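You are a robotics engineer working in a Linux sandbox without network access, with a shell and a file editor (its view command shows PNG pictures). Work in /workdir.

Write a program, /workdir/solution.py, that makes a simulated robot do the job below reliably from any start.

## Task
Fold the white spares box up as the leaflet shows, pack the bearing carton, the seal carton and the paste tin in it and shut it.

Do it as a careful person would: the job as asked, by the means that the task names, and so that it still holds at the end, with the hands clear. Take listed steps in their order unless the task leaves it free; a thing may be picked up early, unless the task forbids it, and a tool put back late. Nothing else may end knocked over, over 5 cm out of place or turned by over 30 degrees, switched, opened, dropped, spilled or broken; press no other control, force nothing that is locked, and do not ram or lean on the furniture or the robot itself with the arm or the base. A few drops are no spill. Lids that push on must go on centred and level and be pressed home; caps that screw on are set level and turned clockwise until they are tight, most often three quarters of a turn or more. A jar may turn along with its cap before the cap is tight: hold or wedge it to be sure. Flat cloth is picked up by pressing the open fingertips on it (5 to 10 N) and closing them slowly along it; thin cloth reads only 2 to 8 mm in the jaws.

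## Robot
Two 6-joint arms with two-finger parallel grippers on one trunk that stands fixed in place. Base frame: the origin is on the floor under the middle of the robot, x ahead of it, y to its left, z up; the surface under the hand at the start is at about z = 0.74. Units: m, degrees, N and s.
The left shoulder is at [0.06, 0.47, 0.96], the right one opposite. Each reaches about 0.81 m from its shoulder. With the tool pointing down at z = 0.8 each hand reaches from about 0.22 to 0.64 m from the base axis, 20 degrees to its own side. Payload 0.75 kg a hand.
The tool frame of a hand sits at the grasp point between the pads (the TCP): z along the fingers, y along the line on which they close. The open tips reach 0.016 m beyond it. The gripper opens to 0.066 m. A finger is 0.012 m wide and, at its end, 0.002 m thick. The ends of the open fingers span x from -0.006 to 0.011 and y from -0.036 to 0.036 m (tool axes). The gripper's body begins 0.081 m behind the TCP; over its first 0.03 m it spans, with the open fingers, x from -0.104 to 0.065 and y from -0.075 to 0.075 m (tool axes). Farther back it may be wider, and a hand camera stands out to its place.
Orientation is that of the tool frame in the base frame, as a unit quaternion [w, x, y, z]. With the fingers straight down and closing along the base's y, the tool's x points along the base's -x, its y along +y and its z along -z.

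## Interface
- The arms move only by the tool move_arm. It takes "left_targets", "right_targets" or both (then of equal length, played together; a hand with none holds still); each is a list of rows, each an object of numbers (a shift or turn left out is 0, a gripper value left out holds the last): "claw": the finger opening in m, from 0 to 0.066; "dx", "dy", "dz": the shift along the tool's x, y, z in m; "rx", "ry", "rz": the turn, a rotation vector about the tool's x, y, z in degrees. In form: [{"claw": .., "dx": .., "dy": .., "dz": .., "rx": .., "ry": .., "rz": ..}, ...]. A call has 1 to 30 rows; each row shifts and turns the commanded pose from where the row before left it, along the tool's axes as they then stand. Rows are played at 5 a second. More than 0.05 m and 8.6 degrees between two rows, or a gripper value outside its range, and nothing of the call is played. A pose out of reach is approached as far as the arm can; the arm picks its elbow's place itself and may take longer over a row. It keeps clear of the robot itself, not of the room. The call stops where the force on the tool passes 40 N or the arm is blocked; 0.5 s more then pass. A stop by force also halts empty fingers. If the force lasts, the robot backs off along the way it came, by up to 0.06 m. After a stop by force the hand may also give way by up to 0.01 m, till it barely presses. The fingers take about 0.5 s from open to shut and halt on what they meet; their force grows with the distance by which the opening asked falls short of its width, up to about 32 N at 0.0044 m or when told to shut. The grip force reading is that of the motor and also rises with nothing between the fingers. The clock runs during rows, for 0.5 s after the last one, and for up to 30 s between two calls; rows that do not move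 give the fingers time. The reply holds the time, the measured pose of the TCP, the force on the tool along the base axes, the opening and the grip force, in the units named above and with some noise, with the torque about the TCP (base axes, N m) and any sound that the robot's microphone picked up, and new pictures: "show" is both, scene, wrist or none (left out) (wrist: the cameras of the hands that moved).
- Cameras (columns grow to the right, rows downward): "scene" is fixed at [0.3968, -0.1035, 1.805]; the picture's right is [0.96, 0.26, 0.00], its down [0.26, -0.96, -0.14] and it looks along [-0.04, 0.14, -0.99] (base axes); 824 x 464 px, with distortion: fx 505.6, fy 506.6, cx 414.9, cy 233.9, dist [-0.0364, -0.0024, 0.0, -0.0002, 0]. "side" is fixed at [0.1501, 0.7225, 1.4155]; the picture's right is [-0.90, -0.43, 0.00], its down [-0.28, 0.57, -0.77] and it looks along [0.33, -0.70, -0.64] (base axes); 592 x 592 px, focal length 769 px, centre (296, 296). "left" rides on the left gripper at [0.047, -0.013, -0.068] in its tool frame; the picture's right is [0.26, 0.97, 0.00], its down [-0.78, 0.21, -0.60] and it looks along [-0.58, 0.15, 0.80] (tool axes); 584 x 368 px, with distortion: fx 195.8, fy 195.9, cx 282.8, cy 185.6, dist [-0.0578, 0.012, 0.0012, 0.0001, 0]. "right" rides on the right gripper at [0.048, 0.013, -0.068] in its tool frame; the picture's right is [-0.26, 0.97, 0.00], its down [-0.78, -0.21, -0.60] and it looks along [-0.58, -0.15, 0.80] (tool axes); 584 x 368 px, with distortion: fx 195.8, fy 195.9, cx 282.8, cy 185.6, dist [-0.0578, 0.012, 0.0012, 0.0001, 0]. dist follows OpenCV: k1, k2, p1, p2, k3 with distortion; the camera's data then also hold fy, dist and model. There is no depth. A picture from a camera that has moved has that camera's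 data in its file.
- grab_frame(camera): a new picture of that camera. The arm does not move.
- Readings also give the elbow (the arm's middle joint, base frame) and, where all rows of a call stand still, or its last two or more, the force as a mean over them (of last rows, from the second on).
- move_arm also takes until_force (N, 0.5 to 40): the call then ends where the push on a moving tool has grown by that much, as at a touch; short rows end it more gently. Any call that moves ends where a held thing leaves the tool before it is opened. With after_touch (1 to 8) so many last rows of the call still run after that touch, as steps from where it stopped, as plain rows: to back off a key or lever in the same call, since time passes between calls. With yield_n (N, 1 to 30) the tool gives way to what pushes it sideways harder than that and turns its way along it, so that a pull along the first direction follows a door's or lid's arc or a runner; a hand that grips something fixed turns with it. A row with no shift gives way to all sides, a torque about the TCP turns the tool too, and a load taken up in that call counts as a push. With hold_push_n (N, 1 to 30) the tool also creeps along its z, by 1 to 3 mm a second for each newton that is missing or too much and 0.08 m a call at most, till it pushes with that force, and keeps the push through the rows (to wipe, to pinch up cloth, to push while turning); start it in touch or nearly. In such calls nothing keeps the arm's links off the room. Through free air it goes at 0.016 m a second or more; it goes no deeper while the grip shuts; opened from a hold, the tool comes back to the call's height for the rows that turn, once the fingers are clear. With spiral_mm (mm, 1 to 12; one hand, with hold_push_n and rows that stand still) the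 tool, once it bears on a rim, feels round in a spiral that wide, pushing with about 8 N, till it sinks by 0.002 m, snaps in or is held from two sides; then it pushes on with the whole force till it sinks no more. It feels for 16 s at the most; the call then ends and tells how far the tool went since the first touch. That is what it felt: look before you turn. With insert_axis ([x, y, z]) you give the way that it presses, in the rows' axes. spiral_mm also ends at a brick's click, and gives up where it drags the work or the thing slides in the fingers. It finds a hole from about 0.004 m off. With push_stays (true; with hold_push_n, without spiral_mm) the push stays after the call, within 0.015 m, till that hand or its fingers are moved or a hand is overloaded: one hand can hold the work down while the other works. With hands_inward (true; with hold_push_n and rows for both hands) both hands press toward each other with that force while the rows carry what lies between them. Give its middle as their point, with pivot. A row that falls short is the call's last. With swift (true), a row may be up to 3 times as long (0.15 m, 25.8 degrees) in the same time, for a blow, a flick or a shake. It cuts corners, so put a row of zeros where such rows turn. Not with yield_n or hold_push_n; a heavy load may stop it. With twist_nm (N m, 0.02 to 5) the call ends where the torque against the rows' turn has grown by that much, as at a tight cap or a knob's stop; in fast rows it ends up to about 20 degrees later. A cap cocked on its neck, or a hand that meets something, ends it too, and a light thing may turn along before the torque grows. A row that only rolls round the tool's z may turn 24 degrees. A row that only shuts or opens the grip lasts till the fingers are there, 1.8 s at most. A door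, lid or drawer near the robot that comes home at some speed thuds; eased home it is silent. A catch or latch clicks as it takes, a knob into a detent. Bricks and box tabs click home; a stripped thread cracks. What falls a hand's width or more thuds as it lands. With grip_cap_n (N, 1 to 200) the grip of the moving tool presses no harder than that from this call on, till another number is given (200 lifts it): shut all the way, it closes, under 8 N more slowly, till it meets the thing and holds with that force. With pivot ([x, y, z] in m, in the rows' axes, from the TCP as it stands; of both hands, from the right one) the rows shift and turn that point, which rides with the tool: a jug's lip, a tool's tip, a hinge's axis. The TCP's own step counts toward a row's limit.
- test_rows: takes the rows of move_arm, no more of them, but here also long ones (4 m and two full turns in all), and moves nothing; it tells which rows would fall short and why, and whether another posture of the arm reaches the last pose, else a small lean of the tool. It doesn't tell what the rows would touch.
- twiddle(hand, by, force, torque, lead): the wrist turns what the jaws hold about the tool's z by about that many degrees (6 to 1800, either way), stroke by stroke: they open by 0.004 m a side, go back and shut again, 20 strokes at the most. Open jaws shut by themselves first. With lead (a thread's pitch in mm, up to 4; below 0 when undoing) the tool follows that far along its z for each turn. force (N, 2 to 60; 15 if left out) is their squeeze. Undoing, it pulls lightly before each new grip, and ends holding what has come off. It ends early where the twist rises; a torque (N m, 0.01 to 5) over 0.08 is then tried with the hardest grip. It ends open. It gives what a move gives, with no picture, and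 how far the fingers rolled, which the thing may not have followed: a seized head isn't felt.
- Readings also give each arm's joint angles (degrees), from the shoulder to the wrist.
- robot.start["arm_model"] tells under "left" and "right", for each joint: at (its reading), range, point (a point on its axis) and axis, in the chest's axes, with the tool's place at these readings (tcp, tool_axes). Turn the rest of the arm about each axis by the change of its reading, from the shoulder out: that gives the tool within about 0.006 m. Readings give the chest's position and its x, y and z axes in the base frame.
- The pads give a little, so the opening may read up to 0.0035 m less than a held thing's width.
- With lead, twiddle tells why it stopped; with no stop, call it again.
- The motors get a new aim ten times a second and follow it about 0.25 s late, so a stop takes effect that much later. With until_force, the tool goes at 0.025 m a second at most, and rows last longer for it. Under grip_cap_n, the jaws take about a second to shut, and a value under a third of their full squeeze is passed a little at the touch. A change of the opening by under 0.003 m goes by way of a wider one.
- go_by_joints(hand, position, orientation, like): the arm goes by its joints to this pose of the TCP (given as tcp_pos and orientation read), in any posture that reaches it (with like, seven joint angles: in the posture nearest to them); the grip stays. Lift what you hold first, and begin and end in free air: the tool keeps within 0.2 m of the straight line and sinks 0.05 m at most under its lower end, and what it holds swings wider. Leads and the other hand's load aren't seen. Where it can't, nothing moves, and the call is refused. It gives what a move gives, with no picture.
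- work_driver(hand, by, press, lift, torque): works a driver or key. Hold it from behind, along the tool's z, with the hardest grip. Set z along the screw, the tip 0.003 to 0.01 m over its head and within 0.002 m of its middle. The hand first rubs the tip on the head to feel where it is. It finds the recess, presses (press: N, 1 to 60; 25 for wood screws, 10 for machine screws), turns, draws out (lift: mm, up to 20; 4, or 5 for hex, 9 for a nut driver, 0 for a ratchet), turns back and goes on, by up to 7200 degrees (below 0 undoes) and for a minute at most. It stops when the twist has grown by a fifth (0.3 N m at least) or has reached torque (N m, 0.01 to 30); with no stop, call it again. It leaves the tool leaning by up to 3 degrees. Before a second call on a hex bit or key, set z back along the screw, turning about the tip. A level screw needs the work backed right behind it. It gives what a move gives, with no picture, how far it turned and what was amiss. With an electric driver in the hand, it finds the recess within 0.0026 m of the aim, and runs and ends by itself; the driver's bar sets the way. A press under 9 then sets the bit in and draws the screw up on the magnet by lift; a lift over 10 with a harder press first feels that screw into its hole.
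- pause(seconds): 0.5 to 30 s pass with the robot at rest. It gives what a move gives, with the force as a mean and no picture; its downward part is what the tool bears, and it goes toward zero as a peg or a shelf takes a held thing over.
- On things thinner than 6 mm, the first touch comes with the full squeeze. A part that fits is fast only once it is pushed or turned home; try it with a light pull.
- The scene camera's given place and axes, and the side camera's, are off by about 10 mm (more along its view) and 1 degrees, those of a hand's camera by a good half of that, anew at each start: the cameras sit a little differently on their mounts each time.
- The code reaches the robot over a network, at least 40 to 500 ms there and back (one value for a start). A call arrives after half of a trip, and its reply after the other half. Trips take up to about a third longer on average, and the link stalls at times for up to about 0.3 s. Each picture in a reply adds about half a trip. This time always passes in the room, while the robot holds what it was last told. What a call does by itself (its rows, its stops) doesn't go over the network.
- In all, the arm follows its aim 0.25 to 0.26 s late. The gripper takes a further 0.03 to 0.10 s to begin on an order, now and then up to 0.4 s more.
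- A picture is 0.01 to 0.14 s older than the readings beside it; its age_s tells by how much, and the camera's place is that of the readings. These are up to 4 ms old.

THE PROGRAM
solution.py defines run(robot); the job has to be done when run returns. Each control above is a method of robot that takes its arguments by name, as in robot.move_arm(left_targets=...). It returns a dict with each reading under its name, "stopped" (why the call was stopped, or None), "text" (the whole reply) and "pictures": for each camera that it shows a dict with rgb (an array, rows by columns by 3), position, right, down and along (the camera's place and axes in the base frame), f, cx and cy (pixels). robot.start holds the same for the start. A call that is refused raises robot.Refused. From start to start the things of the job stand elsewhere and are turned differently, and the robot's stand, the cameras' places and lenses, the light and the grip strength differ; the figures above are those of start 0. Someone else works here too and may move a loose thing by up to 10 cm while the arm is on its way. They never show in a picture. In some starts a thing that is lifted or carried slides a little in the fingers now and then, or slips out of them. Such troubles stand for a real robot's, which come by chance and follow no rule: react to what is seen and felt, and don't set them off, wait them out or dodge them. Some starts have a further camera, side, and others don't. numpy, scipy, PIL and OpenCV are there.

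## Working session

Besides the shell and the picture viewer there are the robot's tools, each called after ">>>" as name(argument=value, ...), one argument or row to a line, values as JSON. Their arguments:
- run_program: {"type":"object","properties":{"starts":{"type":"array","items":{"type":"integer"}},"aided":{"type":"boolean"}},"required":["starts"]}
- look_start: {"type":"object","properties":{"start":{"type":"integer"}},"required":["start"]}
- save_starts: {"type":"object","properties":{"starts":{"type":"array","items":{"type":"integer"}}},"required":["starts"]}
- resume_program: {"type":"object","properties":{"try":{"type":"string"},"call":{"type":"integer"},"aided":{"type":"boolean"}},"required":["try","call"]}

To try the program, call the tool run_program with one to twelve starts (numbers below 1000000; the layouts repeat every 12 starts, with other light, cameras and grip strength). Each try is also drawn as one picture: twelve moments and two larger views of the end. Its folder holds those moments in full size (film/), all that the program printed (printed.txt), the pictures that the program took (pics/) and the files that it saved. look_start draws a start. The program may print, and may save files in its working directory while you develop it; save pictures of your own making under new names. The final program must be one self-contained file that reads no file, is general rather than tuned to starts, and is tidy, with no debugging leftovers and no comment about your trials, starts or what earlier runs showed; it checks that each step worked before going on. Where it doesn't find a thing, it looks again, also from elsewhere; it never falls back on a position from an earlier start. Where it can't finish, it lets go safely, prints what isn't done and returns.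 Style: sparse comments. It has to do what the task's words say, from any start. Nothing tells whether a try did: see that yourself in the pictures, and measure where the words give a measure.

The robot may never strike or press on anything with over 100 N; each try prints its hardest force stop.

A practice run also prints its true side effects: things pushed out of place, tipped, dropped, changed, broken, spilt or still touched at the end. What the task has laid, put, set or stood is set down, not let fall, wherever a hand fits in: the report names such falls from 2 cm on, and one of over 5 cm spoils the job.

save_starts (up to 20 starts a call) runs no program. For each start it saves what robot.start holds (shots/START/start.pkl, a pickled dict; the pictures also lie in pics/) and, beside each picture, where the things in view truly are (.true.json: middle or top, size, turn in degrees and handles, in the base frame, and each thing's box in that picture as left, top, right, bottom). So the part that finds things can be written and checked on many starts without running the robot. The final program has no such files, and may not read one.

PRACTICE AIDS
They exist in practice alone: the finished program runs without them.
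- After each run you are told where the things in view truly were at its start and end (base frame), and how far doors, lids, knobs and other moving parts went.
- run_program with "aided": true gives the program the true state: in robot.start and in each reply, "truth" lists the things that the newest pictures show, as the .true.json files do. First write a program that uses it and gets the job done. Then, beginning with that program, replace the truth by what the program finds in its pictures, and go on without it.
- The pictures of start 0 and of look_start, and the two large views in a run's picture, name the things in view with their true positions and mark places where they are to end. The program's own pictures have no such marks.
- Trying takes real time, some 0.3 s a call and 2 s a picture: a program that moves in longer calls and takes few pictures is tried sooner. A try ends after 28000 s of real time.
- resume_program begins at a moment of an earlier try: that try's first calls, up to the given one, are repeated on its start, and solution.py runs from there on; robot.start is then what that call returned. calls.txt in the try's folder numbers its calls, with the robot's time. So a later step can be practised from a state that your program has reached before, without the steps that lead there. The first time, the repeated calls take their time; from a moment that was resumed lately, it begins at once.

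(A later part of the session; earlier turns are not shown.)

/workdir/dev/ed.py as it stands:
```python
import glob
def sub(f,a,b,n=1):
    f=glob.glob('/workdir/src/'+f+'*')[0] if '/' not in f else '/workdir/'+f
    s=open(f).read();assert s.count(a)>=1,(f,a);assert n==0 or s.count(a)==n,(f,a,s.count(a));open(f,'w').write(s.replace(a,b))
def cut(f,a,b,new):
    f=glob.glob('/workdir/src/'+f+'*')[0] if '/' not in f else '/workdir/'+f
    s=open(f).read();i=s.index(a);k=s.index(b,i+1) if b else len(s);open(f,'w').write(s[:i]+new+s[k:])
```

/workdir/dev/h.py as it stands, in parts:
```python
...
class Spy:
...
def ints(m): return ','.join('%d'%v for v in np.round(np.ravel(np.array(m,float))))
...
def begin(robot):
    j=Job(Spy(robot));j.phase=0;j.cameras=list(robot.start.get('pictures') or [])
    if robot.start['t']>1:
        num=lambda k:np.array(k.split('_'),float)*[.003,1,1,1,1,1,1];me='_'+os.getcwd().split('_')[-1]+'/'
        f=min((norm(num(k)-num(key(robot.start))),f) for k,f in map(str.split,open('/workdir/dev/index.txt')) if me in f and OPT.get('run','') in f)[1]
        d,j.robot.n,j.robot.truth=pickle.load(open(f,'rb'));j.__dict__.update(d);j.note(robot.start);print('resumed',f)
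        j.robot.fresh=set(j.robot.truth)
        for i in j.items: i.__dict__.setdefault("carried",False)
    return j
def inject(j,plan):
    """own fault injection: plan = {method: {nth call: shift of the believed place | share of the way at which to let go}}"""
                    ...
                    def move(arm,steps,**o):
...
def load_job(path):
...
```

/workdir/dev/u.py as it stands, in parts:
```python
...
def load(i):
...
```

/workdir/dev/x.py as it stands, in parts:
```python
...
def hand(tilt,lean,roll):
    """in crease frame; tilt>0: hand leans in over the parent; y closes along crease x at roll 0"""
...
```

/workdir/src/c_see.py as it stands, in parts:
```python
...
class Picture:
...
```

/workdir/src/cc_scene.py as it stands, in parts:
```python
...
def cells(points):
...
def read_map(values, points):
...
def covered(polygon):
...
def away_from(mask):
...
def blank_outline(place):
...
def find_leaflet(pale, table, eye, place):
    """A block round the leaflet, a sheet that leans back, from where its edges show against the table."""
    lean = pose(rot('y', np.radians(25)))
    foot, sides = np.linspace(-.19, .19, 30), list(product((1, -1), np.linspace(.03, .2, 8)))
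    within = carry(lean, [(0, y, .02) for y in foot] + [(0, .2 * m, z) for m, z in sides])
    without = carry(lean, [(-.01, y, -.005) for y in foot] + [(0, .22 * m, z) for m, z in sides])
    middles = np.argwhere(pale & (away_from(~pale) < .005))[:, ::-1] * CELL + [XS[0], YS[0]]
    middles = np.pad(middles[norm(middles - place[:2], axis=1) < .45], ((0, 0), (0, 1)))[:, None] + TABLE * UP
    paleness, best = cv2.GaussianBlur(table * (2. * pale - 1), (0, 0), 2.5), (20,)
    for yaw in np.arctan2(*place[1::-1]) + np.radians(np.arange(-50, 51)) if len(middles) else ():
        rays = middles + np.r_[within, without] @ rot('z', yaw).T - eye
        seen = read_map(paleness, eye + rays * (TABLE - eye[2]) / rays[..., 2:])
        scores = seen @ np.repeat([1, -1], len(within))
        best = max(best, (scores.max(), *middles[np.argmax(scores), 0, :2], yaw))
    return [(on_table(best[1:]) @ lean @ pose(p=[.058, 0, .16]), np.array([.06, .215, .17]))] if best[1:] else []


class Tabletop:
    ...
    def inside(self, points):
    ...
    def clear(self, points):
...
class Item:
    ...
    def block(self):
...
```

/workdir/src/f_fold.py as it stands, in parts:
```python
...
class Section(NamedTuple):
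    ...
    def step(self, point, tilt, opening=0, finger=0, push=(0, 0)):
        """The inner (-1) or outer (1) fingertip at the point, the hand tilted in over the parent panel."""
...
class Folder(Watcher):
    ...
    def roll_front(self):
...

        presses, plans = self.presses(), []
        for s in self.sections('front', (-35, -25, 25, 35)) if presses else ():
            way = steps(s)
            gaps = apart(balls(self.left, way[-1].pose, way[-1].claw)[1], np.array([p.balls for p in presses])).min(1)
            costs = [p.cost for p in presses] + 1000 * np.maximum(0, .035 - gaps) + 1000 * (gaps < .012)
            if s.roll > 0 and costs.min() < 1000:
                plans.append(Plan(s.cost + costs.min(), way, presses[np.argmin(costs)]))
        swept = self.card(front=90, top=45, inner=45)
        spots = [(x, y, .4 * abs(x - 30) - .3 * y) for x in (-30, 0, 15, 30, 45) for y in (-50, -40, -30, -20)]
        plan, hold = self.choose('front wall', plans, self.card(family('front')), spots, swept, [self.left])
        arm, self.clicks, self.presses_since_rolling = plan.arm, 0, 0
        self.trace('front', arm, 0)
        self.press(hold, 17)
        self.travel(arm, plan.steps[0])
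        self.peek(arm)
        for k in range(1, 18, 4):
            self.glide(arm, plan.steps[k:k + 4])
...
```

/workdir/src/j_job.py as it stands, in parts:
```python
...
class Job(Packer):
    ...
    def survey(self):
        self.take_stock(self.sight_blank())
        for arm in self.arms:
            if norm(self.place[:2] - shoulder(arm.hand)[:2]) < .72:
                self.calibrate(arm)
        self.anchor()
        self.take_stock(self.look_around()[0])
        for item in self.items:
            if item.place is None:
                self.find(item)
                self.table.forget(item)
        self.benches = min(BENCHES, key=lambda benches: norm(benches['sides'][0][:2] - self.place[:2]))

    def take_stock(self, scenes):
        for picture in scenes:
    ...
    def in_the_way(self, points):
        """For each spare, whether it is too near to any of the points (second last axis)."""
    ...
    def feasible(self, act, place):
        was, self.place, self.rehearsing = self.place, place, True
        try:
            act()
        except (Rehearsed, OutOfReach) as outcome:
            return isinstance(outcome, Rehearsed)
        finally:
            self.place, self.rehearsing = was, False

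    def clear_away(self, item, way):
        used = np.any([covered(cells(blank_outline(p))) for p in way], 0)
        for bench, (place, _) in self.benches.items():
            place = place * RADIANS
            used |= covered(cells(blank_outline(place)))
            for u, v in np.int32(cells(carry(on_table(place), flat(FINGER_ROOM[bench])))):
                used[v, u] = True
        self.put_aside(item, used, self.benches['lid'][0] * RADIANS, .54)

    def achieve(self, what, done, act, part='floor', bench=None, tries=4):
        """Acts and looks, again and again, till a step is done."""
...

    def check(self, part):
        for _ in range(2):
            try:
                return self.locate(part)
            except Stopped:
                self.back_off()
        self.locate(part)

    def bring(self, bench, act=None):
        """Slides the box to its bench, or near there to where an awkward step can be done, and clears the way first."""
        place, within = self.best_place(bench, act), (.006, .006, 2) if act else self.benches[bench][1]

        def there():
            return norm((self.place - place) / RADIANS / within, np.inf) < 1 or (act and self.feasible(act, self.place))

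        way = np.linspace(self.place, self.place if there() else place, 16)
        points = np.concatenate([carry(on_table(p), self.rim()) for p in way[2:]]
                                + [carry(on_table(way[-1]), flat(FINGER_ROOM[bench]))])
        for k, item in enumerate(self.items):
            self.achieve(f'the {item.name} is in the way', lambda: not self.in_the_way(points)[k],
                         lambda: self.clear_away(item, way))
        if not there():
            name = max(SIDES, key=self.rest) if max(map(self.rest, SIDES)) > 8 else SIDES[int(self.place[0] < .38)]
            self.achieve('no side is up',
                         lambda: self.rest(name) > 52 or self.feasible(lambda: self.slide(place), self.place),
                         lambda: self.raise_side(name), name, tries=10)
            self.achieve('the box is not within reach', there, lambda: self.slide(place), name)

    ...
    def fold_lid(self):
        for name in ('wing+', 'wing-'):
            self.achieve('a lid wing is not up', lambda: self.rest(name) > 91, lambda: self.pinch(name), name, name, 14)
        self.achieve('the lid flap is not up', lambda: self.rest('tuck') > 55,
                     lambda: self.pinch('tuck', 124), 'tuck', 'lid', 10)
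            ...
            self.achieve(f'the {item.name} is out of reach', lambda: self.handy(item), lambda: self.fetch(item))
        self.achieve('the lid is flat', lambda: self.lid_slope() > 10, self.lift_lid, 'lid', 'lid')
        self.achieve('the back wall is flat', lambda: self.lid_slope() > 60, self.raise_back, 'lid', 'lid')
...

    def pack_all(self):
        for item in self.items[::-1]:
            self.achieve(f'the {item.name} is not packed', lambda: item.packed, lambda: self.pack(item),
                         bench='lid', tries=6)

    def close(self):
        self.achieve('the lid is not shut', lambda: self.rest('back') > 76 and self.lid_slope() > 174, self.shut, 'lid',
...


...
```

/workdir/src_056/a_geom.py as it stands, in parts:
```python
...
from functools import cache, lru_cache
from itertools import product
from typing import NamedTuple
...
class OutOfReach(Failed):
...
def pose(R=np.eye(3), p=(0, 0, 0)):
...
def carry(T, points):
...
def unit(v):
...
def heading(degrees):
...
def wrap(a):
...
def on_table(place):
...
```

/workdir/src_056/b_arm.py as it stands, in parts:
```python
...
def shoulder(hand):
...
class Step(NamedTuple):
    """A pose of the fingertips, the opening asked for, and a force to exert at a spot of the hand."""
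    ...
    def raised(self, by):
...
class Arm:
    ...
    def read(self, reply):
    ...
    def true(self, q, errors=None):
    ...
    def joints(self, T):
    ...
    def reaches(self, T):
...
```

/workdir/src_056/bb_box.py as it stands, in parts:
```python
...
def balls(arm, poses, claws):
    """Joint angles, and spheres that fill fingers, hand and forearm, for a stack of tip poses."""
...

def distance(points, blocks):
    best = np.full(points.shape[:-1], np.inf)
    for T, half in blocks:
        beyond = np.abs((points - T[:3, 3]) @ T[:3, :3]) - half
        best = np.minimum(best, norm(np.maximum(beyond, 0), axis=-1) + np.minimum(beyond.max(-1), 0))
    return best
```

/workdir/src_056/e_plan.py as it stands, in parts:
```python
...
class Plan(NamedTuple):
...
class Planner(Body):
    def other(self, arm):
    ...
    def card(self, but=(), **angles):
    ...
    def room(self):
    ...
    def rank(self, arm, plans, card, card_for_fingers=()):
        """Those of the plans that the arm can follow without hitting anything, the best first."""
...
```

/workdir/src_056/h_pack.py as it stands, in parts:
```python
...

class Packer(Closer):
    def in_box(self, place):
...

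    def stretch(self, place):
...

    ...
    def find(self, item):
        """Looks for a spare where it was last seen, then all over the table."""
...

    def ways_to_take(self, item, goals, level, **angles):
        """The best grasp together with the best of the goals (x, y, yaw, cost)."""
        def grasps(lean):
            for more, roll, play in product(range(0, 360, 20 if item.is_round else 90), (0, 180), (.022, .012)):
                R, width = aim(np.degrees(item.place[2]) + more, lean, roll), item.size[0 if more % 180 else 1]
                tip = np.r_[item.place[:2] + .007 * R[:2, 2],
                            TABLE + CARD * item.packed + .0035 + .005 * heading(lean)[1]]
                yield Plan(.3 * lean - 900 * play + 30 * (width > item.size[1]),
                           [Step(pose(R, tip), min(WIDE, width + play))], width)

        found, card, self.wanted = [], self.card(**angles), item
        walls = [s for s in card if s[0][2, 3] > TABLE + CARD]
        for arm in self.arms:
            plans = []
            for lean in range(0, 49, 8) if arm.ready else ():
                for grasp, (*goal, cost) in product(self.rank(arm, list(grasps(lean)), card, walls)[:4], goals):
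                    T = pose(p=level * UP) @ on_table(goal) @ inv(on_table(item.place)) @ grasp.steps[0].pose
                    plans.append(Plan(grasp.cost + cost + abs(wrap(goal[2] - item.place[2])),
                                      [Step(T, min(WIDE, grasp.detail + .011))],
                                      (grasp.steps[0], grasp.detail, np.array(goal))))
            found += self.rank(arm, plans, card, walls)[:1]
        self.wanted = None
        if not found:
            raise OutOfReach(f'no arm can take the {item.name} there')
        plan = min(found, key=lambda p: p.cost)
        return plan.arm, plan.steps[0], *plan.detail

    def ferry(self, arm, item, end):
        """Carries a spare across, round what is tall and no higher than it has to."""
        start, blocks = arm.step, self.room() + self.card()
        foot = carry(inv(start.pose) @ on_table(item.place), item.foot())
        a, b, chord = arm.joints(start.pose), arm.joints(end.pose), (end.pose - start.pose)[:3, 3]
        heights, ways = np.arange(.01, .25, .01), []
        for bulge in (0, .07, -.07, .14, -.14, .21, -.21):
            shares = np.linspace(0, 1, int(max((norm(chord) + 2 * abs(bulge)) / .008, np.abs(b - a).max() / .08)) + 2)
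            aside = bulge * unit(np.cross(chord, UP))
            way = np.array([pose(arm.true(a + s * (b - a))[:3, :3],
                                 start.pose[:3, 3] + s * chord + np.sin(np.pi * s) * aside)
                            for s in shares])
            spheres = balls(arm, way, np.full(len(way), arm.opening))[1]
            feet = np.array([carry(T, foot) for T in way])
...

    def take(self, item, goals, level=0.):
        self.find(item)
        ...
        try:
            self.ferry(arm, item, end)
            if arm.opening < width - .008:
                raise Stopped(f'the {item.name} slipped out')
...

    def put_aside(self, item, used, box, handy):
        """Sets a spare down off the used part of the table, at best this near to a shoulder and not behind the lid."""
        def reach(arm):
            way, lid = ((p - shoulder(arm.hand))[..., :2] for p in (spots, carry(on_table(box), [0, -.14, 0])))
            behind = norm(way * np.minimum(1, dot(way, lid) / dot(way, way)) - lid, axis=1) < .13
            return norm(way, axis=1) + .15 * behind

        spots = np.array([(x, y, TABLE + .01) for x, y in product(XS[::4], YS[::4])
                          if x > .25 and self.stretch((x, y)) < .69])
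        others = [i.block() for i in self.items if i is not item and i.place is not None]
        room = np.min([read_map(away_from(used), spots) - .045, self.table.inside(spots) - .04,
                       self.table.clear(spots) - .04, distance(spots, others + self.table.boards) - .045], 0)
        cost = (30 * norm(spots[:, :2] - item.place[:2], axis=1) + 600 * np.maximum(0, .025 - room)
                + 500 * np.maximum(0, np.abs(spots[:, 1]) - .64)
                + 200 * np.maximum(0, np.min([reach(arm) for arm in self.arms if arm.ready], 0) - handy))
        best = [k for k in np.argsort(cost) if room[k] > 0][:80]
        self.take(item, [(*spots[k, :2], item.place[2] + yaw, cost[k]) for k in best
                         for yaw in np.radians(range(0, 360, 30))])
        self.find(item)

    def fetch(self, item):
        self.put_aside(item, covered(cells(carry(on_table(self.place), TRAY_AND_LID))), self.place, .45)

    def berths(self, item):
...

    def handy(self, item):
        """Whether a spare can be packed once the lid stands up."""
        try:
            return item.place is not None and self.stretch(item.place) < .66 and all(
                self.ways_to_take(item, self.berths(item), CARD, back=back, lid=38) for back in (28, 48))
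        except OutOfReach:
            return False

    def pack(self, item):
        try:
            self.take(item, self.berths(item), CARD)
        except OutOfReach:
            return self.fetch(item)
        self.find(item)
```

```bash
cd /workdir && dev/py - <<'EOF'
from ed import *
sub('cc_',"lean = pose(rot('y', np.radians(25)))","lean = pose(rot('y', np.radians(29)))")
sub('cc_',"pose(p=[.058, 0, .16]), np.array([.06, .215, .17])","pose(p=[.057, 0, .15]), np.array([.06, .215, .165])")
cut('h_p',"    def ways_to_take(","    def take(",'''    def ways_to_take(self, item, goals, level, **angles):
        """The best grasp with the best of the goals (x, y, yaw, cost): the steps from the one to the other."""
        def grasps(lean):
            for more, roll, play in product(range(0, 360, 20 if item.is_round else 90), (0, 180), (.022, .012)):
                R, width = aim(np.degrees(item.place[2]) + more, lean, roll), item.size[0 if more % 180 else 1]
                tip = np.r_[item.place[:2] + .007 * R[:2, 2],
                            TABLE + CARD * item.packed + .0035 + .005 * heading(lean)[1]]
                yield Plan(.3 * lean - 900 * play + 30 * (width > item.size[1]),
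                           [Step(pose(R, tip), min(WIDE, width + play))], width)

        found, card, self.wanted = [], self.card(**angles), item
        walls = [s for s in card if s[0][2, 3] > TABLE + CARD]
        for arm in self.arms:
            plans = []
            for lean in range(0, 49, 8) if arm.ready else ():
                for grasp, (*goal, cost) in product(self.rank(arm, list(grasps(lean)), card, walls)[:4], goals):
                    T = pose(p=level * UP) @ on_table(goal) @ inv(on_table(item.place)) @ grasp.steps[0].pose
                    plans.append(Plan(grasp.cost + cost + abs(wrap(goal[2] - item.place[2])),
                                      [Step(T, min(WIDE, grasp.detail + .011))], (grasp, np.array(goal))))
            found += self.rank(arm, plans, card, walls)[:30:6]
        blocks, self.wanted = [(T, half + .007) for T, half in self.room()] + card, None
        for plan in sorted(found, key=lambda p: p.cost):
            grasp, goal = plan.detail
            way = self.route(plan.arm, item, grasp.steps[0], plan.steps[0], blocks)
            if way:
                return plan._replace(steps=grasp.steps + way + plan.steps, detail=(grasp.detail, goal))
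        raise OutOfReach(f'no arm can take the {item.name} there')

    def route(self, arm, item, start, end, blocks):
        """Steps that carry a spare across, round what is tall and no higher than they have to."""
        foot = carry(inv(start.pose) @ on_table(item.place), item.foot())
        a, b, chord = arm.joints(start.pose), arm.joints(end.pose), (end.pose - start.pose)[:3, 3]
        heights, best = np.arange(.01, .25, .01), (np.inf, None)
        for bulge, early in product((0, .07, -.07, .14, -.14, .21, -.21), (0, .3, -.3)):
            if best[0] < .05 + .15 * abs(bulge):
                break
            shares = np.linspace(0, 1, int(max((norm(chord) + 2 * abs(bulge)) / .008, np.abs(b - a).max() / .08)) + 2)
            aside = bulge * unit(np.cross(chord, UP))
            way = np.array([pose(arm.true(a + (s + early * arc) * (b - a))[:3, :3],
                                 start.pose[:3, 3] + s * chord + arc * aside)
                            for s, arc in zip(shares, np.sin(np.pi * shares))])
            spheres = balls(arm, way, np.full(len(way), end.claw - .011))[1]
            feet = np.array([carry(T, foot) for T in way])
            tight = np.array([np.minimum((distance(spheres + h * UP, blocks) - RADII).min(1) + .012,
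                                         distance(feet + h * UP, blocks).min(1)) < .014 for h in heights])
            lifts = maximum_filter1d(np.maximum((tight.T * heights).max(1) + .01, .02), 7)
            cost = lifts.max() + lifts.mean() + .15 * abs(bulge) + .02 * abs(early)
            if cost < best[0] and not tight[-1].any():
                steps = [Step(T, 0.).raised(lift) for T, lift in zip(way, lifts)]
                beyond, off = sum(not arm.reaches(s.pose) for s in steps), sum(self.table.inside(way[:, :3, 3]) < .02)
                if beyond < 5:
                    best = min(best, (cost + .02 * (beyond + off), steps), key=lambda b: b[0])
        return best[1]

''')
sub('h_p',"""        self.find(item)
        arm, end, grasp, width, goal = self.ways_to_take(item, goals, level)
        self.wanted = item
        self.trace(item.name, arm, item.place * [1000, 1000, 57.3], goal * [1000, 1000, 57.3], np.degrees(np.arccos(-grasp.pose[2, 2])))
""","""        if not self.rehearsing:
            self.find(item)
        plan = self.ways_to_take(item, goals, level)
        arm, (grasp, *way, end), (width, goal), self.wanted = plan.arm, plan.steps, plan.detail, item
        self.trace(item.name, arm, item.place * [1000, 1000, 57.3], goal * [1000, 1000, 57.3], np.degrees(np.arccos(-grasp.pose[2, 2])), 1000 * height(plan))
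""")
sub('h_p',"            self.ferry(arm, item, end)\n","            self.move(arm, way, pace=.009)\n")
sub('h_p',"class Packer(Closer):","""def height(plan):
    return np.ptp([step.pose[2, 3] for step in plan.steps])


class Packer(Closer):""")
sub('j_',"            self.place, self.rehearsing = was, False\n","            self.place, self.rehearsing, self.wanted = was, False, None\n")
cut('j_',"        used = np.any([covered(cells(blank_outline(p))) for p in way], 0)","            for u, v in np.int32","""        used = np.any([covered(cells(blank_outline(p))) for p in (*way, self.benches['sides'][0] * RADIANS)], 0)
        for bench, (place, _) in self.benches.items():
            place = place * RADIANS
            used |= covered(cells(carry(on_table(place), TRAY_AND_LID)))
""")
EOF
cat > dev/rt.py <<'EOF'
"""replan logged transfers"""
from h import *
import re
for g in sys.argv[1:]:
  for d in sorted(glob.glob('/workdir/runs/%s'%g)):
    cks=[int(f[-7:-3]) for f in sorted(glob.glob(d+'/ck/*.ck'))];out=[]
    for n,name,a,b in re.findall(r'^(\d+) (bearing carton|seal carton|paste tin) [LR] ([-\d,]+) ([-\d,]+)',open(d+'/log.txt').read(),re.M):
        j=load_job('%s/%04d'%(os.path.basename(d),max(c for c in cks if c<=int(n))));j.rehearsing=False
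        it=next(i for i in j.items if i.name==name);a,b=(np.array(v.split(','),float)/[1e3,1e3,57.3] for v in (a,b));it.place=a
        t0=time.time()
        try: p=j.ways_to_take(it,j.berths(it) if j.in_box(b) else [(*b[:2],b[2]+y,0) for y in np.radians(range(0,360,30))],CARD*j.in_box(b));r='%s h%.0f n%d'%(p.arm.hand[0],height(p)*1e3,len(p.steps))
        except OutOfReach: r='NONE'
        out.append('%s %s>%s %s %.0fs'%(name[0],ints(a[:2]*100),'box' if j.in_box(b) else ints(b[:2]*100),r,time.time()-t0))
    print(d[-3:],'; '.join(out))
EOF
dev/py dev/rt.py '056*' '050*'
```

```text
Still running in the background as job /tmp/bash_jobs.1000/8b79a75f97cc (pid 12381).
```

```bash
sleep 60; cat /tmp/bash_jobs.1000/8b79a75f97cc/stdout /tmp/bash_jobs.1000/8b79a75f97cc/stderr; cat /workdir/dev/py; top -bn1 | head -12
```

```text
#!/bin/bash
PYTHONPATH=/workdir/dev:$PYTHONPATH exec python3 "$@"
top - 11:59:21 up 10:17,  0 users,  load average: 1.04, 1.01, 0.81
Tasks: 82 total, 2 running, 80 sleep, 0 d-sleep, 0 stopped, 0 zombie
%Cpu(s): 48.8 us,  2.4 sy,  0.0 ni, 48.8 id,  0.0 wa,  0.0 hi,  0.0 si,  0.0 st 
MiB Mem :   3984.7 total,   3350.5 free,    464.9 used,    440.5 buff/cache     
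MiB Swap:      0.0 total,      0.0 free,      0.0 used.   3519.8 avail Mem 

  PID USER      PR  NI    VIRT    RES    SHR S  %CPU  %MEM     TIME+ COMMAND
12385 agent     20   0  447564 131312  52420 R  99.0   3.2  10:44.73 python3.13
    1 root      10 -10   67504  14560   9976 S   0.0   0.4   3:36.46 process_a+
    2 root      20   0       0      0      0 S   0.0   0.0   0:00.01 kthreadd
    3 root      20   0       0      0      0 S   0.0   0.0   0:00.00 pool_work+
    4 root       0 -20       0      0      0 I   0.0   0.0   0:00.00 kworker/R+
```

```bash
kill -- -$(cat /tmp/bash_jobs.1000/8b79a75f97cc/pid); cd /workdir && timeout 300 dev/py -m cProfile -s tottime dev/rt.py '056_start104' | head -22 | cut -c1-420
```

```text
104 b 46,1>62,-29 r h40 n47 2s; s 52,-5>64,-20 r h20 n27 0s; p 38,-3>62,-12 r h20 n37 0s; s 64,-20>29,-53 r h60 n65 6s; p 62,-12>26,-15 r h70 n50 13s; p 26,-15>box r h73 n64 12s; s 28,-54>box r h152 n94 7s; s 28,-54>box r h132 n94 5s; s 49,-42>box r h131 n81 5s; b 63,-30>box r h73 n52 4s
         5341668 function calls (5324636 primitive calls) in 55.491 seconds

   Ordered by: internal time

   ncalls  tottime  percall  cumtime  percall filename:lineno(function)
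   310287   34.497    0.000   34.497    0.000 {method 'reduce' of 'numpy.ufunc' objects}
     8730   12.728    0.001   49.831    0.006 bb_box.py:94(distance)
   148884    2.245    0.000   12.484    0.000 _linalg.py:2623(norm)
       10    0.457    0.046   52.301    5.230 h_pack.py:88(route)
   191578    0.439    0.000    0.710    0.000 a_geom.py:43(rot)
   307914    0.379    0.000    0.379    0.000 {built-in method numpy.array}
    23090    0.338    0.000    0.993    0.000 b_arm.py:16(forward)
   178711    0.317    0.000    0.443    0.000 _twodim_base_impl.py:176(eye)
     5800    0.279    0.000    0.575    0.000 b_arm.py:24(inverse)
   178710    0.246    0.000    0.689    0.000 a_geom.py:60(pose)
    29083    0.185    0.000    0.423    0.000 _linalg.py:557(inv)
       10    0.185    0.018   54.464    5.446 h_pack.py:60(ways_to_take)
    19532    0.179    0.000    0.179    0.000 {Rodrigues}
    17578    0.138    0.000    1.494    0.000 b_arm.py:105(true)
    19532    0.120    0.000    0.638    0.000 b_arm.py:101(base)
     6894    0.107    0.000    0.154    0.000 cc_scene.py:114(ring)
```

```bash
cd /workdir && dev/py - <<'EOF'
from ed import *
cut('bb_',"def distance(points, blocks):",None,'''def distance(points, blocks):
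    columns = np.ascontiguousarray(points.reshape(-1, 3).T)
    best = np.full(columns.shape[1], np.inf)
    for T, half in blocks:
        beyond = np.abs(T[:3, :3].T @ (columns - T[:3, 3:])) - half[:, None]
        best = np.minimum(best, norm(np.maximum(beyond, 0), axis=0) + np.minimum(beyond.max(0), 0))
    return best.reshape(points.shape[:-1])


''')
EOF
(timeout 500 dev/py -u dev/rt.py '056*' > my/rt1.txt &  timeout 500 dev/py -u dev/rt.py '050*' > my/rt2.txt; wait); cat my/rt1.txt my/rt2.txt | sed 's/ n[0-9]*//g'
```

```text
104 b 46,1>62,-29 r h40 1s; s 52,-5>64,-20 r h20 0s; p 38,-3>62,-12 r h20 0s; s 64,-20>29,-53 r h60 2s; p 62,-12>26,-15 r h70 4s; p 26,-15>box r h73 3s; s 28,-54>box r h152 2s; s 28,-54>box r h132 2s; s 49,-42>box r h131 2s; b 63,-30>box r h73 1s
116 b 46,1>67,-34 r h40 1s; s 52,-5>64,-26 r h20 0s; s 60,-7>64,-26 r h20 0s; p 38,-3>62,-17 r h20 0s
119 s 36,-4>40,-55 r h20 2s; b 48,4>30,-60 r h40 2s
128 b 46,1>62,-29 r h40 1s; s 51,-5>64,-20 r h20 0s; p 37,-3>26,-69 r h60 4s; s 64,-20>26,-15 r h70 2s; p 25,-69>box r h233 4s; s 26,-15>box r h73 1s; b 62,-30>box r h73 1s
131 b 50,2>40,-57 r h40 1s; s 37,-5>46,-50 r h20 0s; s 46,-50>30,-57 r h20 0s; p 63,-16>box r h82 3s; s 30,-57>box r h192 2s; b 40,-57>box r h112 2s
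140 b 46,1>64,-26 r h40 0s; s 51,-5>62,-18 r h20 0s; p 38,-3>27,-74 r h80 4s; p 27,-74>box r h223 4s; s 62,-18>box r h72 1s; b 64,-26>box r h73 1s
143 b 49,3>40,-55 r h40 1s; s 36,-5>34,-63 r h40 3s; p 65,-19>29,-55 r h70 3s; p 28,-55>box r h222 4s; s 33,-63>box r h182 2s; b 40,-55>box r h91 2s
152 b 46,1>64,-26 r h40 1s; s 51,-5>62,-18 r h20 0s; p 38,-3>26,-73 r h50 4s; p 25,-72>box r h223 4s; s 62,-18>box r h72 1s
155 b 49,3>40,-55 r h40 1s; s 36,-5>32,-60 r h30 0s; p 63,-15>box r h72 2s; s 32,-60>box r h192 2s; b 40,-55>box r h102 2s
164 b 46,2>62,-21 r h40 1s; s 51,-5>62,-13 r h20 0s
t60 p 34,24>box l h72 3s; s 56,34>box l h73 1s; b 42,28>box l h73 1s
t61 p 63,23>box l h72 3s; s 53,23>box l h73 1s; b 40,26>box l h73 1s
t62 p 28,22>box l h72 3s; s 64,28>box l h73 2s; b 39,27>box l h73 1s
t63 s 47,20>46,27 l h20 0s; p 32,28>box l h72 3s; s 46,27>box l h73 1s; b 56,27>box l h73 1s
t64 p 33,28>box l h72 3s; s 58,35>box l h73 2s; b 43,23>box l h73 1s
t65 p 50,26>box l h72 3s; s 60,27>box l h73 1s; b 33,29>box l h73 1s
t66 p 38,26>box l h72 3s; s 56,23>box l h73 2s; b 43,35>box l h73 1s
t67 s 44,23>43,27 l h20 0s; p 53,24>box l h82 3s; s 43,27>box l h73 1s; b 34,28>box l h73 1s
t68 b 46,1>64,-26 r h40 0s; s 52,-5>62,-18 r h20 0s; p 38,-3>72,-33 r h160 3s; s 62,-18>29,-53 r h60 2s; p 72,-33>26,-17 r h70 3s; p 26,-17>box r h72 3s; s 28,-53>box r h142 2s; b 64,-26>box r h73 1s
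t69 p 48,36>box l h72 4s; s 48,28>box l h73 1s; b 37,36>box l h73 1s
t70 p 31,23>box l h72 3s; s 35,30>box l h73 1s; b 53,22>box l h73 1s
t71 b 49,3>40,-57 r h40 1s; s 36,-5>34,-63 r h20 1s; p 63,-16>box r h82 2s; s 34,-63>box r h222 2s; b 40,-57>box r h122 2s
```

```bash
cd /workdir && dev/py - <<'EOF'
from ed import *
cut('h_p',"    def put_aside(","    def fetch(",'''    def put_aside(self, item, used, box, handy):
        """Sets a spare down off the used part of the table, at best this near to a shoulder and not behind the lid."""
        def reach(arm):
            way, lid = ((p - shoulder(arm.hand))[..., :2] for p in (spots, carry(on_table(box), [0, -.14, 0])))
            behind = norm(way * np.minimum(1, dot(way, lid) / dot(way, way)) - lid, axis=1) < .13
            return np.abs(norm(way, axis=1) - .38) + .38 + .15 * behind

        spots = np.array([(x, y, TABLE + .01) for x, y in product(XS[::4], YS[::4])
                          if x > .25 and self.stretch((x, y)) < .69])
        others = [i.block() for i in self.items if i is not item and i.place is not None]
        room = np.min([read_map(away_from(used), spots) - .045, self.table.inside(spots) - .04,
                       self.table.clear(spots) - .04, distance(spots, others + self.table.boards) - .045], 0)
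        cost = (30 * norm(spots[:, :2] - item.place[:2], axis=1) + 600 * np.maximum(0, .025 - room)
                + 200 * np.maximum(0, -.15 - carry(inv(on_table(box)), spots)[:, 1])
                + 200 * np.maximum(0, np.min([reach(arm) for arm in self.arms if arm.ready], 0) - handy))
        free = [k for k in np.argsort(cost) if room[k] > 0]
        self.take(item, [(*spots[k, :2], item.place[2] + yaw, cost[k]) for k in free[:60] + free[60:300:4]
                         for yaw in np.radians(range(0, 360, 30))])
        self.find(item)

''')
cut('h_p',"    def handy(",None,'''    def handy(self, item):
        """Whether a spare can be packed once the lid stands up."""
        try:
            return item.place is not None and self.stretch(item.place) < .66 and all(
                height(self.ways_to_take(item, self.berths(item), CARD, back=back, lid=38)) < .13 for back in (28, 48))
        except OutOfReach:
            return False

    def pack(self, item):
        try:
            self.take(item, self.berths(item), CARD)
        except OutOfReach:
            return self.fetch(item)
        self.find(item)

    def handle_one(self, items, act):
        """Acts on the first of these spares that can be got at, since one may bar the way to another."""
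        for item in items[:-1]:
            with suppress(OutOfReach):
                return act(item)
        act(items[-1])


''')
cut('j_',"        for k, item in enumerate(self.items):\n            self.achieve(f'the {item.name} is in the way'","        if not there():",'''        self.see_to('a spare is in the way', lambda: list(compress(self.items, self.in_the_way(points))),
                    lambda item: self.clear_away(item, way))
''')
cut('j_',"        for item in self.items:\n            self.achieve(f'the {item.name} is out of reach'","        self.achieve('the lid is flat'",'''        for item in self.items[::-1]:
            with suppress(Failed):
                self.achieve('a spare is far off', lambda: self.handy(item), lambda: self.fetch(item), tries=2)
''')
cut('j_',"    def pack_all(self):","    def close(self):",'''    def pack_all(self):
        self.see_to('a spare is not packed', lambda: [item for item in self.items[::-1] if not item.packed], self.pack,
                    'lid')

''')
sub('j_',"    def check(self, part):",'''    def see_to(self, what, wanting, act, bench=None):
        self.achieve(what, lambda: not wanting(), lambda: self.handle_one(wanting(), act), bench=bench, tries=12)

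    def check(self, part):''')
sub('a_g',"from itertools import product","from itertools import compress, product")
sub('f_',"        swept = self.card(front=90, top=45, inner=45)\n","""        swept = [(T, half + .008) for top, inner in ((1, 23), (10, 40), (20, 60), (45, 45))
                 for T, half in self.card(set(PANELS) - {'inner'}, front=90, top=top, inner=inner)]
""")
sub('dev/dry.py',"    return j\nh.begin","""    if os.environ.get('MAP'):
        d=glob.glob('/workdir/runs/%s'%sys.argv[1].split('/')[0])[0];n=int(sys.argv[1].split('/')[1])
        fs=[f for f in sorted(glob.glob(d+'/pics/0[0-9][0-9]_scene.png')) if int(f[-13:-10])<76]
        fs=[f for k,f in enumerate(fs) if os.path.exists(f[:-13]+'%03d_left.png'%(int(f[-13:-10])+1))and k>2][:1]+fs;k=fs.index(fs[0],1)
        j.take_stock([Picture(dict(json.load(open(f[:-3]+'json')),rgb=cv2.imread(f)[...,::-1].copy())) for f in fs[k:k+3][::-1]])
    return j
h.begin""")
EOF
grep -n "ferry" src/*.py dev/h.py | cut -c1-120
(for c in 104/0062 116/0118 164/0058 152/0058; do MAP=1 timeout 280 dev/py dev/dry.py 056_start$c > my/dry_${c%/*}.txt 2>&1; done &
for c in 119/0060 143/0060 155/0060 131/0062; do MAP=1 timeout 280 dev/py dev/dry.py 056_start$c > my/dry_${c%/*}.txt 2>&1; done; wait)
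for s in 104 116 164 152 119 143 155 131; do echo "== $s"; grep -E 'carton|tin|slide|TROUBLE|DONE|FAILED|CRASH|Error|LIMIT' my/dry_$s.txt | sed 's/ carton//;s/paste //;s/:.*=>.*//' | cut -c1-100 | tr '\n' ';'; echo; done
```

```text
dev/h.py:138:                if n[0] in at and fn!='ferry': print('\n!INJECT',fn,at[n[0]]);j.place=j.place+np.array(at[n
== 104
3 bearing R 464,10,234 640,-262,534 24 40: LIMIT right [ 65.9  70.9  29.   12.6  56.5 -21.6] ['see_t;LIMIT right [ 65.8  72.4  28.1  12.8  53.1 -22. ] ['see_to', 'achieve', '<lambda>', 'handle_one', '<;LIMIT right [54.4 73.8 23.4  3.1 59.6  0.5] ['see_to', 'achieve', '<lambda>', 'handle_one', '<lambda;LIMIT right [43.7 81.1 11.2 -5.8 64.5 22.2] ['see_to', 'achieve', '<lambda>', 'handle_one', '<lambda;LIMIT right [43.6 81.1 11.2 -5.8 62.1 22.5] ['see_to', 'achieve', '<lambda>', 'handle_one', '<lambda;LIMIT right [42.6 63.6 11.2  5.1 92.2 -6.4] ['see_to', 'achieve', '<lambda>', 'handle_one', '<lambda;33 seal R 515,-50,-6 624,-182,-6 32 20;60 tin R 378,-26,0 608,-102,30 32 20;125 slide R 390,-170,-20;163 side+ R 162: LIMIT left [-69.8  70.4  45.2 -55.   44.7  85.2] ['<lambda>', 'g', 'stroke', 'press;LIMIT left [-69.9  70.7  46.2 -55.   44.8  85.6] ['<lambda>', 'g', 'stroke', 'release', 'move', 'pla;481 slide R 425,-120,-10;642 tin R 608,-102,30 256,-150,150 24 70;744 tin R 256,-150,150 419,-155,80 0 72;772 seal R 624,-182,-6 394,-95,-10 24 72;800 bearing R 640,-262,534 465,-106,170 16 73;DONE n=877 t=1757 real=56 cpu=56 Sn88 Sf88 Efn93 Eff93 Ebn93 Ebf93 F90 T90 I90 B90 L90 Wn95 Wf95 K88;
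== 116
3 bearing R 465,10,234 640,-230,564 24 40;33 seal R 515,-52,-8 624,-150,23 32 20;58 tin R 377,-29,0 656,-294,330 40 40;123 slide R 390,-170,-20;159 side+ R 162: LIMIT left [-69.8  70.4  45.2 -55.   44.7  85.2] ['<lambda>', 'g', 'stroke', 'press;LIMIT left [-69.9  70.7  46.2 -55.   44.8  85.6] ['<lambda>', 'g', 'stroke', 'release', 'move', 'pla;472 slide R 425,-120,-10;632 seal R 624,-150,23 256,-214,143 24 70;659 seal R 256,-214,143 256,-150,143 8 20;767 seal R 256,-150,143 419,-155,80 0 72;803 bearing R 640,-230,564 394,-95,170 16 72;834 TROUBLE a spare is not packed (no arm can take the tin there) 0.00 ; => 425,-120,-10 ;843 slide R 400,-105,-11;865 tin R 656,-294,330 448,58,420 32 20;898 tin L 448,58,420 448,58,420 8 20;926 tin L 448,58,420 448,58,420 8 20;954 tin L 448,58,420 448,58,420 8 20;982 tin L 448,58,420 448,58,420 8 20;1010 tin L 448,58,420 448,58,420 8 20;1038 tin L 448,58,420 448,58,420 8 20;1066 tin L 448,58,420 448,58,420 8 20;1094 tin L 448,58,420 448,58,420 8 20;FAILED pack_all: a spare is not packed (no arm can take the tin there) n=1116 t=2062 real=209 cpu=20;
== 164
3 bearing R 456,16,236 624,-278,506 24 40: LIMIT right [ 65.9  71.2  28.6  12.8  56.6 -22.4] ['see_t;LIMIT right [ 65.8  72.7  27.7  13.   53.2 -22.8] ['see_to', 'achieve', '<lambda>', 'handle_one', '<;LIMIT right [55.6 70.9 23.   0.  64.7 13. ] ['see_to', 'achieve', '<lambda>', 'handle_one', '<lambda;LIMIT right [ 46.2  81.   11.2 -13.6  71.8  48.2] ['see_to', 'achieve', '<lambda>', 'handle_one', '<;LIMIT right [ 44.7  81.1  11.2 -15.8  69.8  54.2] ['see_to', 'achieve', '<lambda>', 'handle_one', '<;LIMIT right [ 44.4  73.3  11.2 -13.9  78.5  45.8] ['see_to', 'achieve', '<lambda>', 'handle_one', '<;LIMIT right [ 41.6  62.8  11.2   4.3 102.8 -44.1] ['see_to', 'achieve', 'check', 'locate',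 'locate',;33 seal R 508,-45,-5 624,-182,-5 32 20;60 tin R 370,-24,0 624,-102,300 32 20;126 slide R 390,-170,-26;162 side+ R 162: LIMIT left [-71.8  70.5  36.4 -34.3  52.7 109.7] ['<lambda>', 'g', 'stroke', 'press;LIMIT left [-72.   74.6  35.7 -33.8  52.4 110.4] ['<lambda>', 'g', 'stroke', 'release', 'move', 'pla;476 slide R 425,-120,-10;636 tin R 624,-102,300 256,-102,420 32 70;664 seal R 624,-182,-5 256,-198,206 24 70;691 seal R 256,-198,206 256,-198,206 8 20;791 tin R 256,-102,420 419,-155,110 8 72;818 seal R 256,-198,206 394,-95,170 0 73;847 bearing R 624,-278,506 465,-111,170 16 73;DONE n=924 t=1875 real=65 cpu=64 Sn88 Sf88 Efn93 Eff93 Ebn93 Ebf93 F90 T90 I90 B90 L90 Wn95 Wf95 K88;
== 152
3 bearing R 461,11,234 640,-262,534 24 40: LIMIT right [ 66.1  71.   29.1  12.2  56.  -21.3] ['see_t;LIMIT right [ 65.9  72.4  28.3  12.5  52.7 -21.7] ['see_to', 'achieve', '<lambda>', 'handle_one', '<;LIMIT right [54.6 73.8 23.5  3.1 59.2  0. ] ['see_to', 'achieve', '<lambda>', 'handle_one', '<lambda;LIMIT right [44.1 81.2 11.2 -5.4 64.2 21.1] ['see_to', 'achieve', '<lambda>', 'handle_one', '<lambda;LIMIT right [43.4 81.3 11.2 -5.8 61.8 22.4] ['see_to', 'achieve', '<lambda>', 'handle_one', '<lambda;LIMIT right [41.4 63.7 11.2  5.1 92.  -7.3] ['see_to', 'achieve', '<lambda>', 'handle_one', '<lambda;33 seal R 513,-50,-6 624,-182,-6 32 20;60 tin R 376,-27,0 608,-102,30 32 20;123 slide R 390,-160,-20;159 side+ R 162: LIMIT left [-71.7  70.7  43.4 -36.2  48.9 114.1] ['<lambda>', 'g', 'stroke', 'press;LIMIT left [-71.8  70.6  44.1 -36.   49.  114. ] ['<lambda>', 'g', 'stroke', 'release', 'move', 'pla;472 slide R 425,-120,-10;634 tin R 608,-102,30 256,-150,150 24 70;661 seal R 624,-182,-6 256,-230,144 24 70;688 seal R 256,-230,144 256,-230,144 8 20;788 tin R 256,-150,150 419,-155,80 0 72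;824 bearing R 640,-262,534 394,-95,170 16 72;855 TROUBLE a spare is not packed (no arm can take the seal there) 0.00 ; => 425,-120,-10 ;864 slide R 440,-125,-11;884 seal R 256,-230,144 480,-116,169 0 73;DONE n=960 t=1893 real=76 cpu=70 Sn88 Sf88 Efn93 Eff93 Ebn93 Ebf93 F90 T90 I90 B90 L90 Wn95 Wf95 K88;
== 119
3 seal R 355,-45,213 368,-582,213 0 20;92 slide R 370,-170,-26;127 side+ R 162: LIMIT left [ -69.9   70.7   52.8  -55.9   42.9 -134.6] ['<lambda>', 'g', 'stroke', ;272 TROUBLE an ear is not in (no arm can get at the back ear-) 0.00 ; => 370,-170,-26 ;278 slide R 395,-185,-26;318 slide R 375,-175,-26;360 bearing L 485,36,210 512,74,210 16 20: ;368 TROUBLE a spare is in the way (the bearing is not in the fingers) 0.00 ; => 375,-175,-26 ;381 bearing L 485,36,210 512,74,210 16 20: ;389 TROUBLE a spare is in the way (the bearing is not in the fingers) 0.00 ; => 375,-175,-26 ;402 bearing L 485,36,210 512,74,210 16 20: ;410 TROUBLE a spare is in the way (the bearing is not in the fingers) 0.00 ; => 375,-175,-26 ;423 bearing L 485,36,210 512,74,210 16 20: ;431 TROUBLE a spare is in the way (the bearing is not in the fingers) 0.00 ; => 375,-175,-26 ;444 bearing L 485,36,210 512,74,210 16 20: ;452 TROUBLE a spare is in the way (the bearing is not in the fingers) 0.00 ; => 375,-175,-26 ;465 bearing L 485,36,210 512,74,210 16 20: ;473 TROUBLE a spare is in the way (the bearing is not in the fingers) 0.00 ; => 375,-175,-26 ;486 bearing L 485,36,210 512,74,210 16 20: ;494 TROUBLE a spare is in the way (the bearing is not in the fingers) 0.00 ; => 375,-175,-26 ;507 bearing L 485,36,210 512,74,210 16 20: ;515 TROUBLE a spare is in the way (the bearing is not in the fingers) 0.00 ; => 375,-175,-26 ;528 bearing L 485,36,210 512,74,210 16 20: ;536 TROUBLE a spare is in the way (the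 bearing is not in the fingers) 0.00 ; => 375,-175,-26 ;549 bearing L 485,36,210 512,74,210 16 20: ;557 TROUBLE a spare is in the way (the bearing is not in the fingers) 0.00 ; => 375,-175,-26 ;570 bearing L 485,36,210 512,74,210 16 20: ;578 TROUBLE a spare is in the way (the bearing is not in the fingers) 0.00 ; => 375,-175,-26 ;591 bearing L 485,36,210 512,74,210 16 20: ;599 TROUBLE a spare is in the way (the bearing is not in the fingers) 0.00 ; => 375,-175,-26 ;FAILED fold_front: a spare is in the way (the bearing is not in the fingers) n=609 t=1232 real=48 cp;
== 143
3 bearing R 490,32,209 624,-118,209 32 20: LIMIT right [70.9 76.6 11.2 -7.3 58.1 13.3] ['see_to', 'a;LIMIT right [70.5 80.6 11.2 -7.2 52.3 13.9] ['see_to', 'achieve', '<lambda>', 'handle_one', '<lambda;LIMIT right [70.7 81.4 11.2 -7.2 51.6 14. ] ['see_to', 'achieve', '<lambda>', 'handle_one', '<lambda;LIMIT right [53.7 82.3 11.2  3.4 52.6 -7.2] ['see_to', 'achieve', '<lambda>', 'handle_one', '<lambda;LIMIT right [52.3 82.3 11.2  4.2 50.5 -8.8] ['see_to', 'achieve', '<lambda>', 'handle_one', '<lambda;32 seal R 359,-47,213 368,-582,213 0 20;96 slide R 380,-160,-26;133 side+ R 162: LIMIT left [-71.8  70.9  46.3 -35.6  48.9 114.5] ['<lambda>', 'g', 'stroke', 'press;442 slide R 425,-130,-10;603 tin R 652,-191,0 480,26,30 40 70;629 seal R 368,-582,213 256,-294,543 8 20;656 seal R 256,-294,543 256,-294,543 8 20;681 bearing R 624,-118,209 560,-246,239 32 20;779 tin R 480,26,30 419,-165,230 24 82;808 seal R 256,-294,543 399,-105,170 0 231;837 bearing R 560,-246,239 465,-121,170 0 101;DONE n=914 t=1795 real=66 cpu=66 Sn88 Sf88 Efn93 Eff93 Ebn93 Ebf93 F90 T90 I90 B90 L90 Wn95 Wf95 K88;
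== 155
## fold_sides t=0 LIMIT right [ 45.8  54.   11.2   1.3 105.8 -78.3] ['see_to', 'achieve', '<lambda>';3 bearing R 492,28,209 368,-582,239 32 40: LIMIT right [  68.9   72.9   11.2   -6.2   69.3 -146.2] [;LIMIT right [  70.7   74.9   26.7   -8.4   45.3 -164.9] ['see_to', 'achieve', '<lambda>', 'handle_on;LIMIT right [  70.5   75.4   25.3   -7.7   43.2 -165. ] ['see_to', 'achieve', '<lambda>', 'handle_on;34 seal R 361,-49,212 256,-598,542 8 20;98 slide R 380,-160,-26;134 side+ R 162: LIMIT left [-71.8  70.9  46.3 -35.6  48.9 114.5] ['<lambda>', 'g', 'stroke', 'press;445 slide R 425,-130,-10;605 seal R 256,-598,542 256,-198,542 8 50;631 seal R 256,-198,542 256,-198,542 8 20;656 bearing R 368,-582,239 256,-278,569 8 20;ValueError: cannot convert float NaN to integer;CRASH ValueError('cannot convert float NaN to integer') n=683 t=1395 real=46 cpu=47 Sn88 Sf88 Efn93 ;
== 131
## fold_sides t=0 LIMIT right [ 44.3  52.5  11.2   0.7 108.2  -8.8] ['see_to', 'achieve', '<lambda>';3 bearing R 499,23,209 608,-86,209 32 20: LIMIT right [ 69.9  67.4  11.2  -1.3  85.7 -37.2] ['see_to;LIMIT right [  70.5   70.8   28.2   -7.4   47.8 -166.6] ['see_to', 'achieve', '<lambda>', 'handle_on;LIMIT right [  70.4   75.4   25.    -7.    43.5 -166.3] ['see_to', 'achieve', '<lambda>', 'handle_on;LIMIT right [  67.6   75.9   20.3   -4.3   48.3 -171. ] ['see_to', 'achieve', '<lambda>', 'handle_on;LIMIT right [ 56.4  82.5  11.2   2.5  50.2 174.5] ['see_to', 'achieve', '<lambda>', 'handle_one', '<;LIMIT right [ 56.4  78.5  11.2   2.4  54.8 175.2] ['see_to', 'achieve', '<lambda>', 'handle_one', '<;LIMIT right [ 57.1  68.9  11.2   2.5  71.7 -78.9] ['see_to', 'achieve', '<lambda>', 'handle_one', '<;33 seal R 369,-52,213 368,-582,213 0 20;99 slide R 370,-160,-29;137 side+ R 162: LIMIT left [-71.9  71.   45.7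 -35.5  49.3  69.9] ['<lambda>', 'g', 'stroke', 'press;191 slide R 375,-185,-23;350 slide R 366,-160,-29;402 slide R 410,-140,-15;645 seal R 368,-582,213 496,-390,213 0 60;671 bearing R 608,-86,209 464,10,209 24 20;767 tin R 633,-157,0 401,-175,255 24 72;794 seal R 496,-390,213 381,-113,165 0 72;822 bearing R 464,10,209 451,-129,165 16 73;DONE n=900 t=1783 real=53 cpu=53 Sn88 Sf88 Efn93 Eff93 Ebn93 Ebf93 F90 T90 I90 B90 L90 Wn95 Wf95 K88;
```

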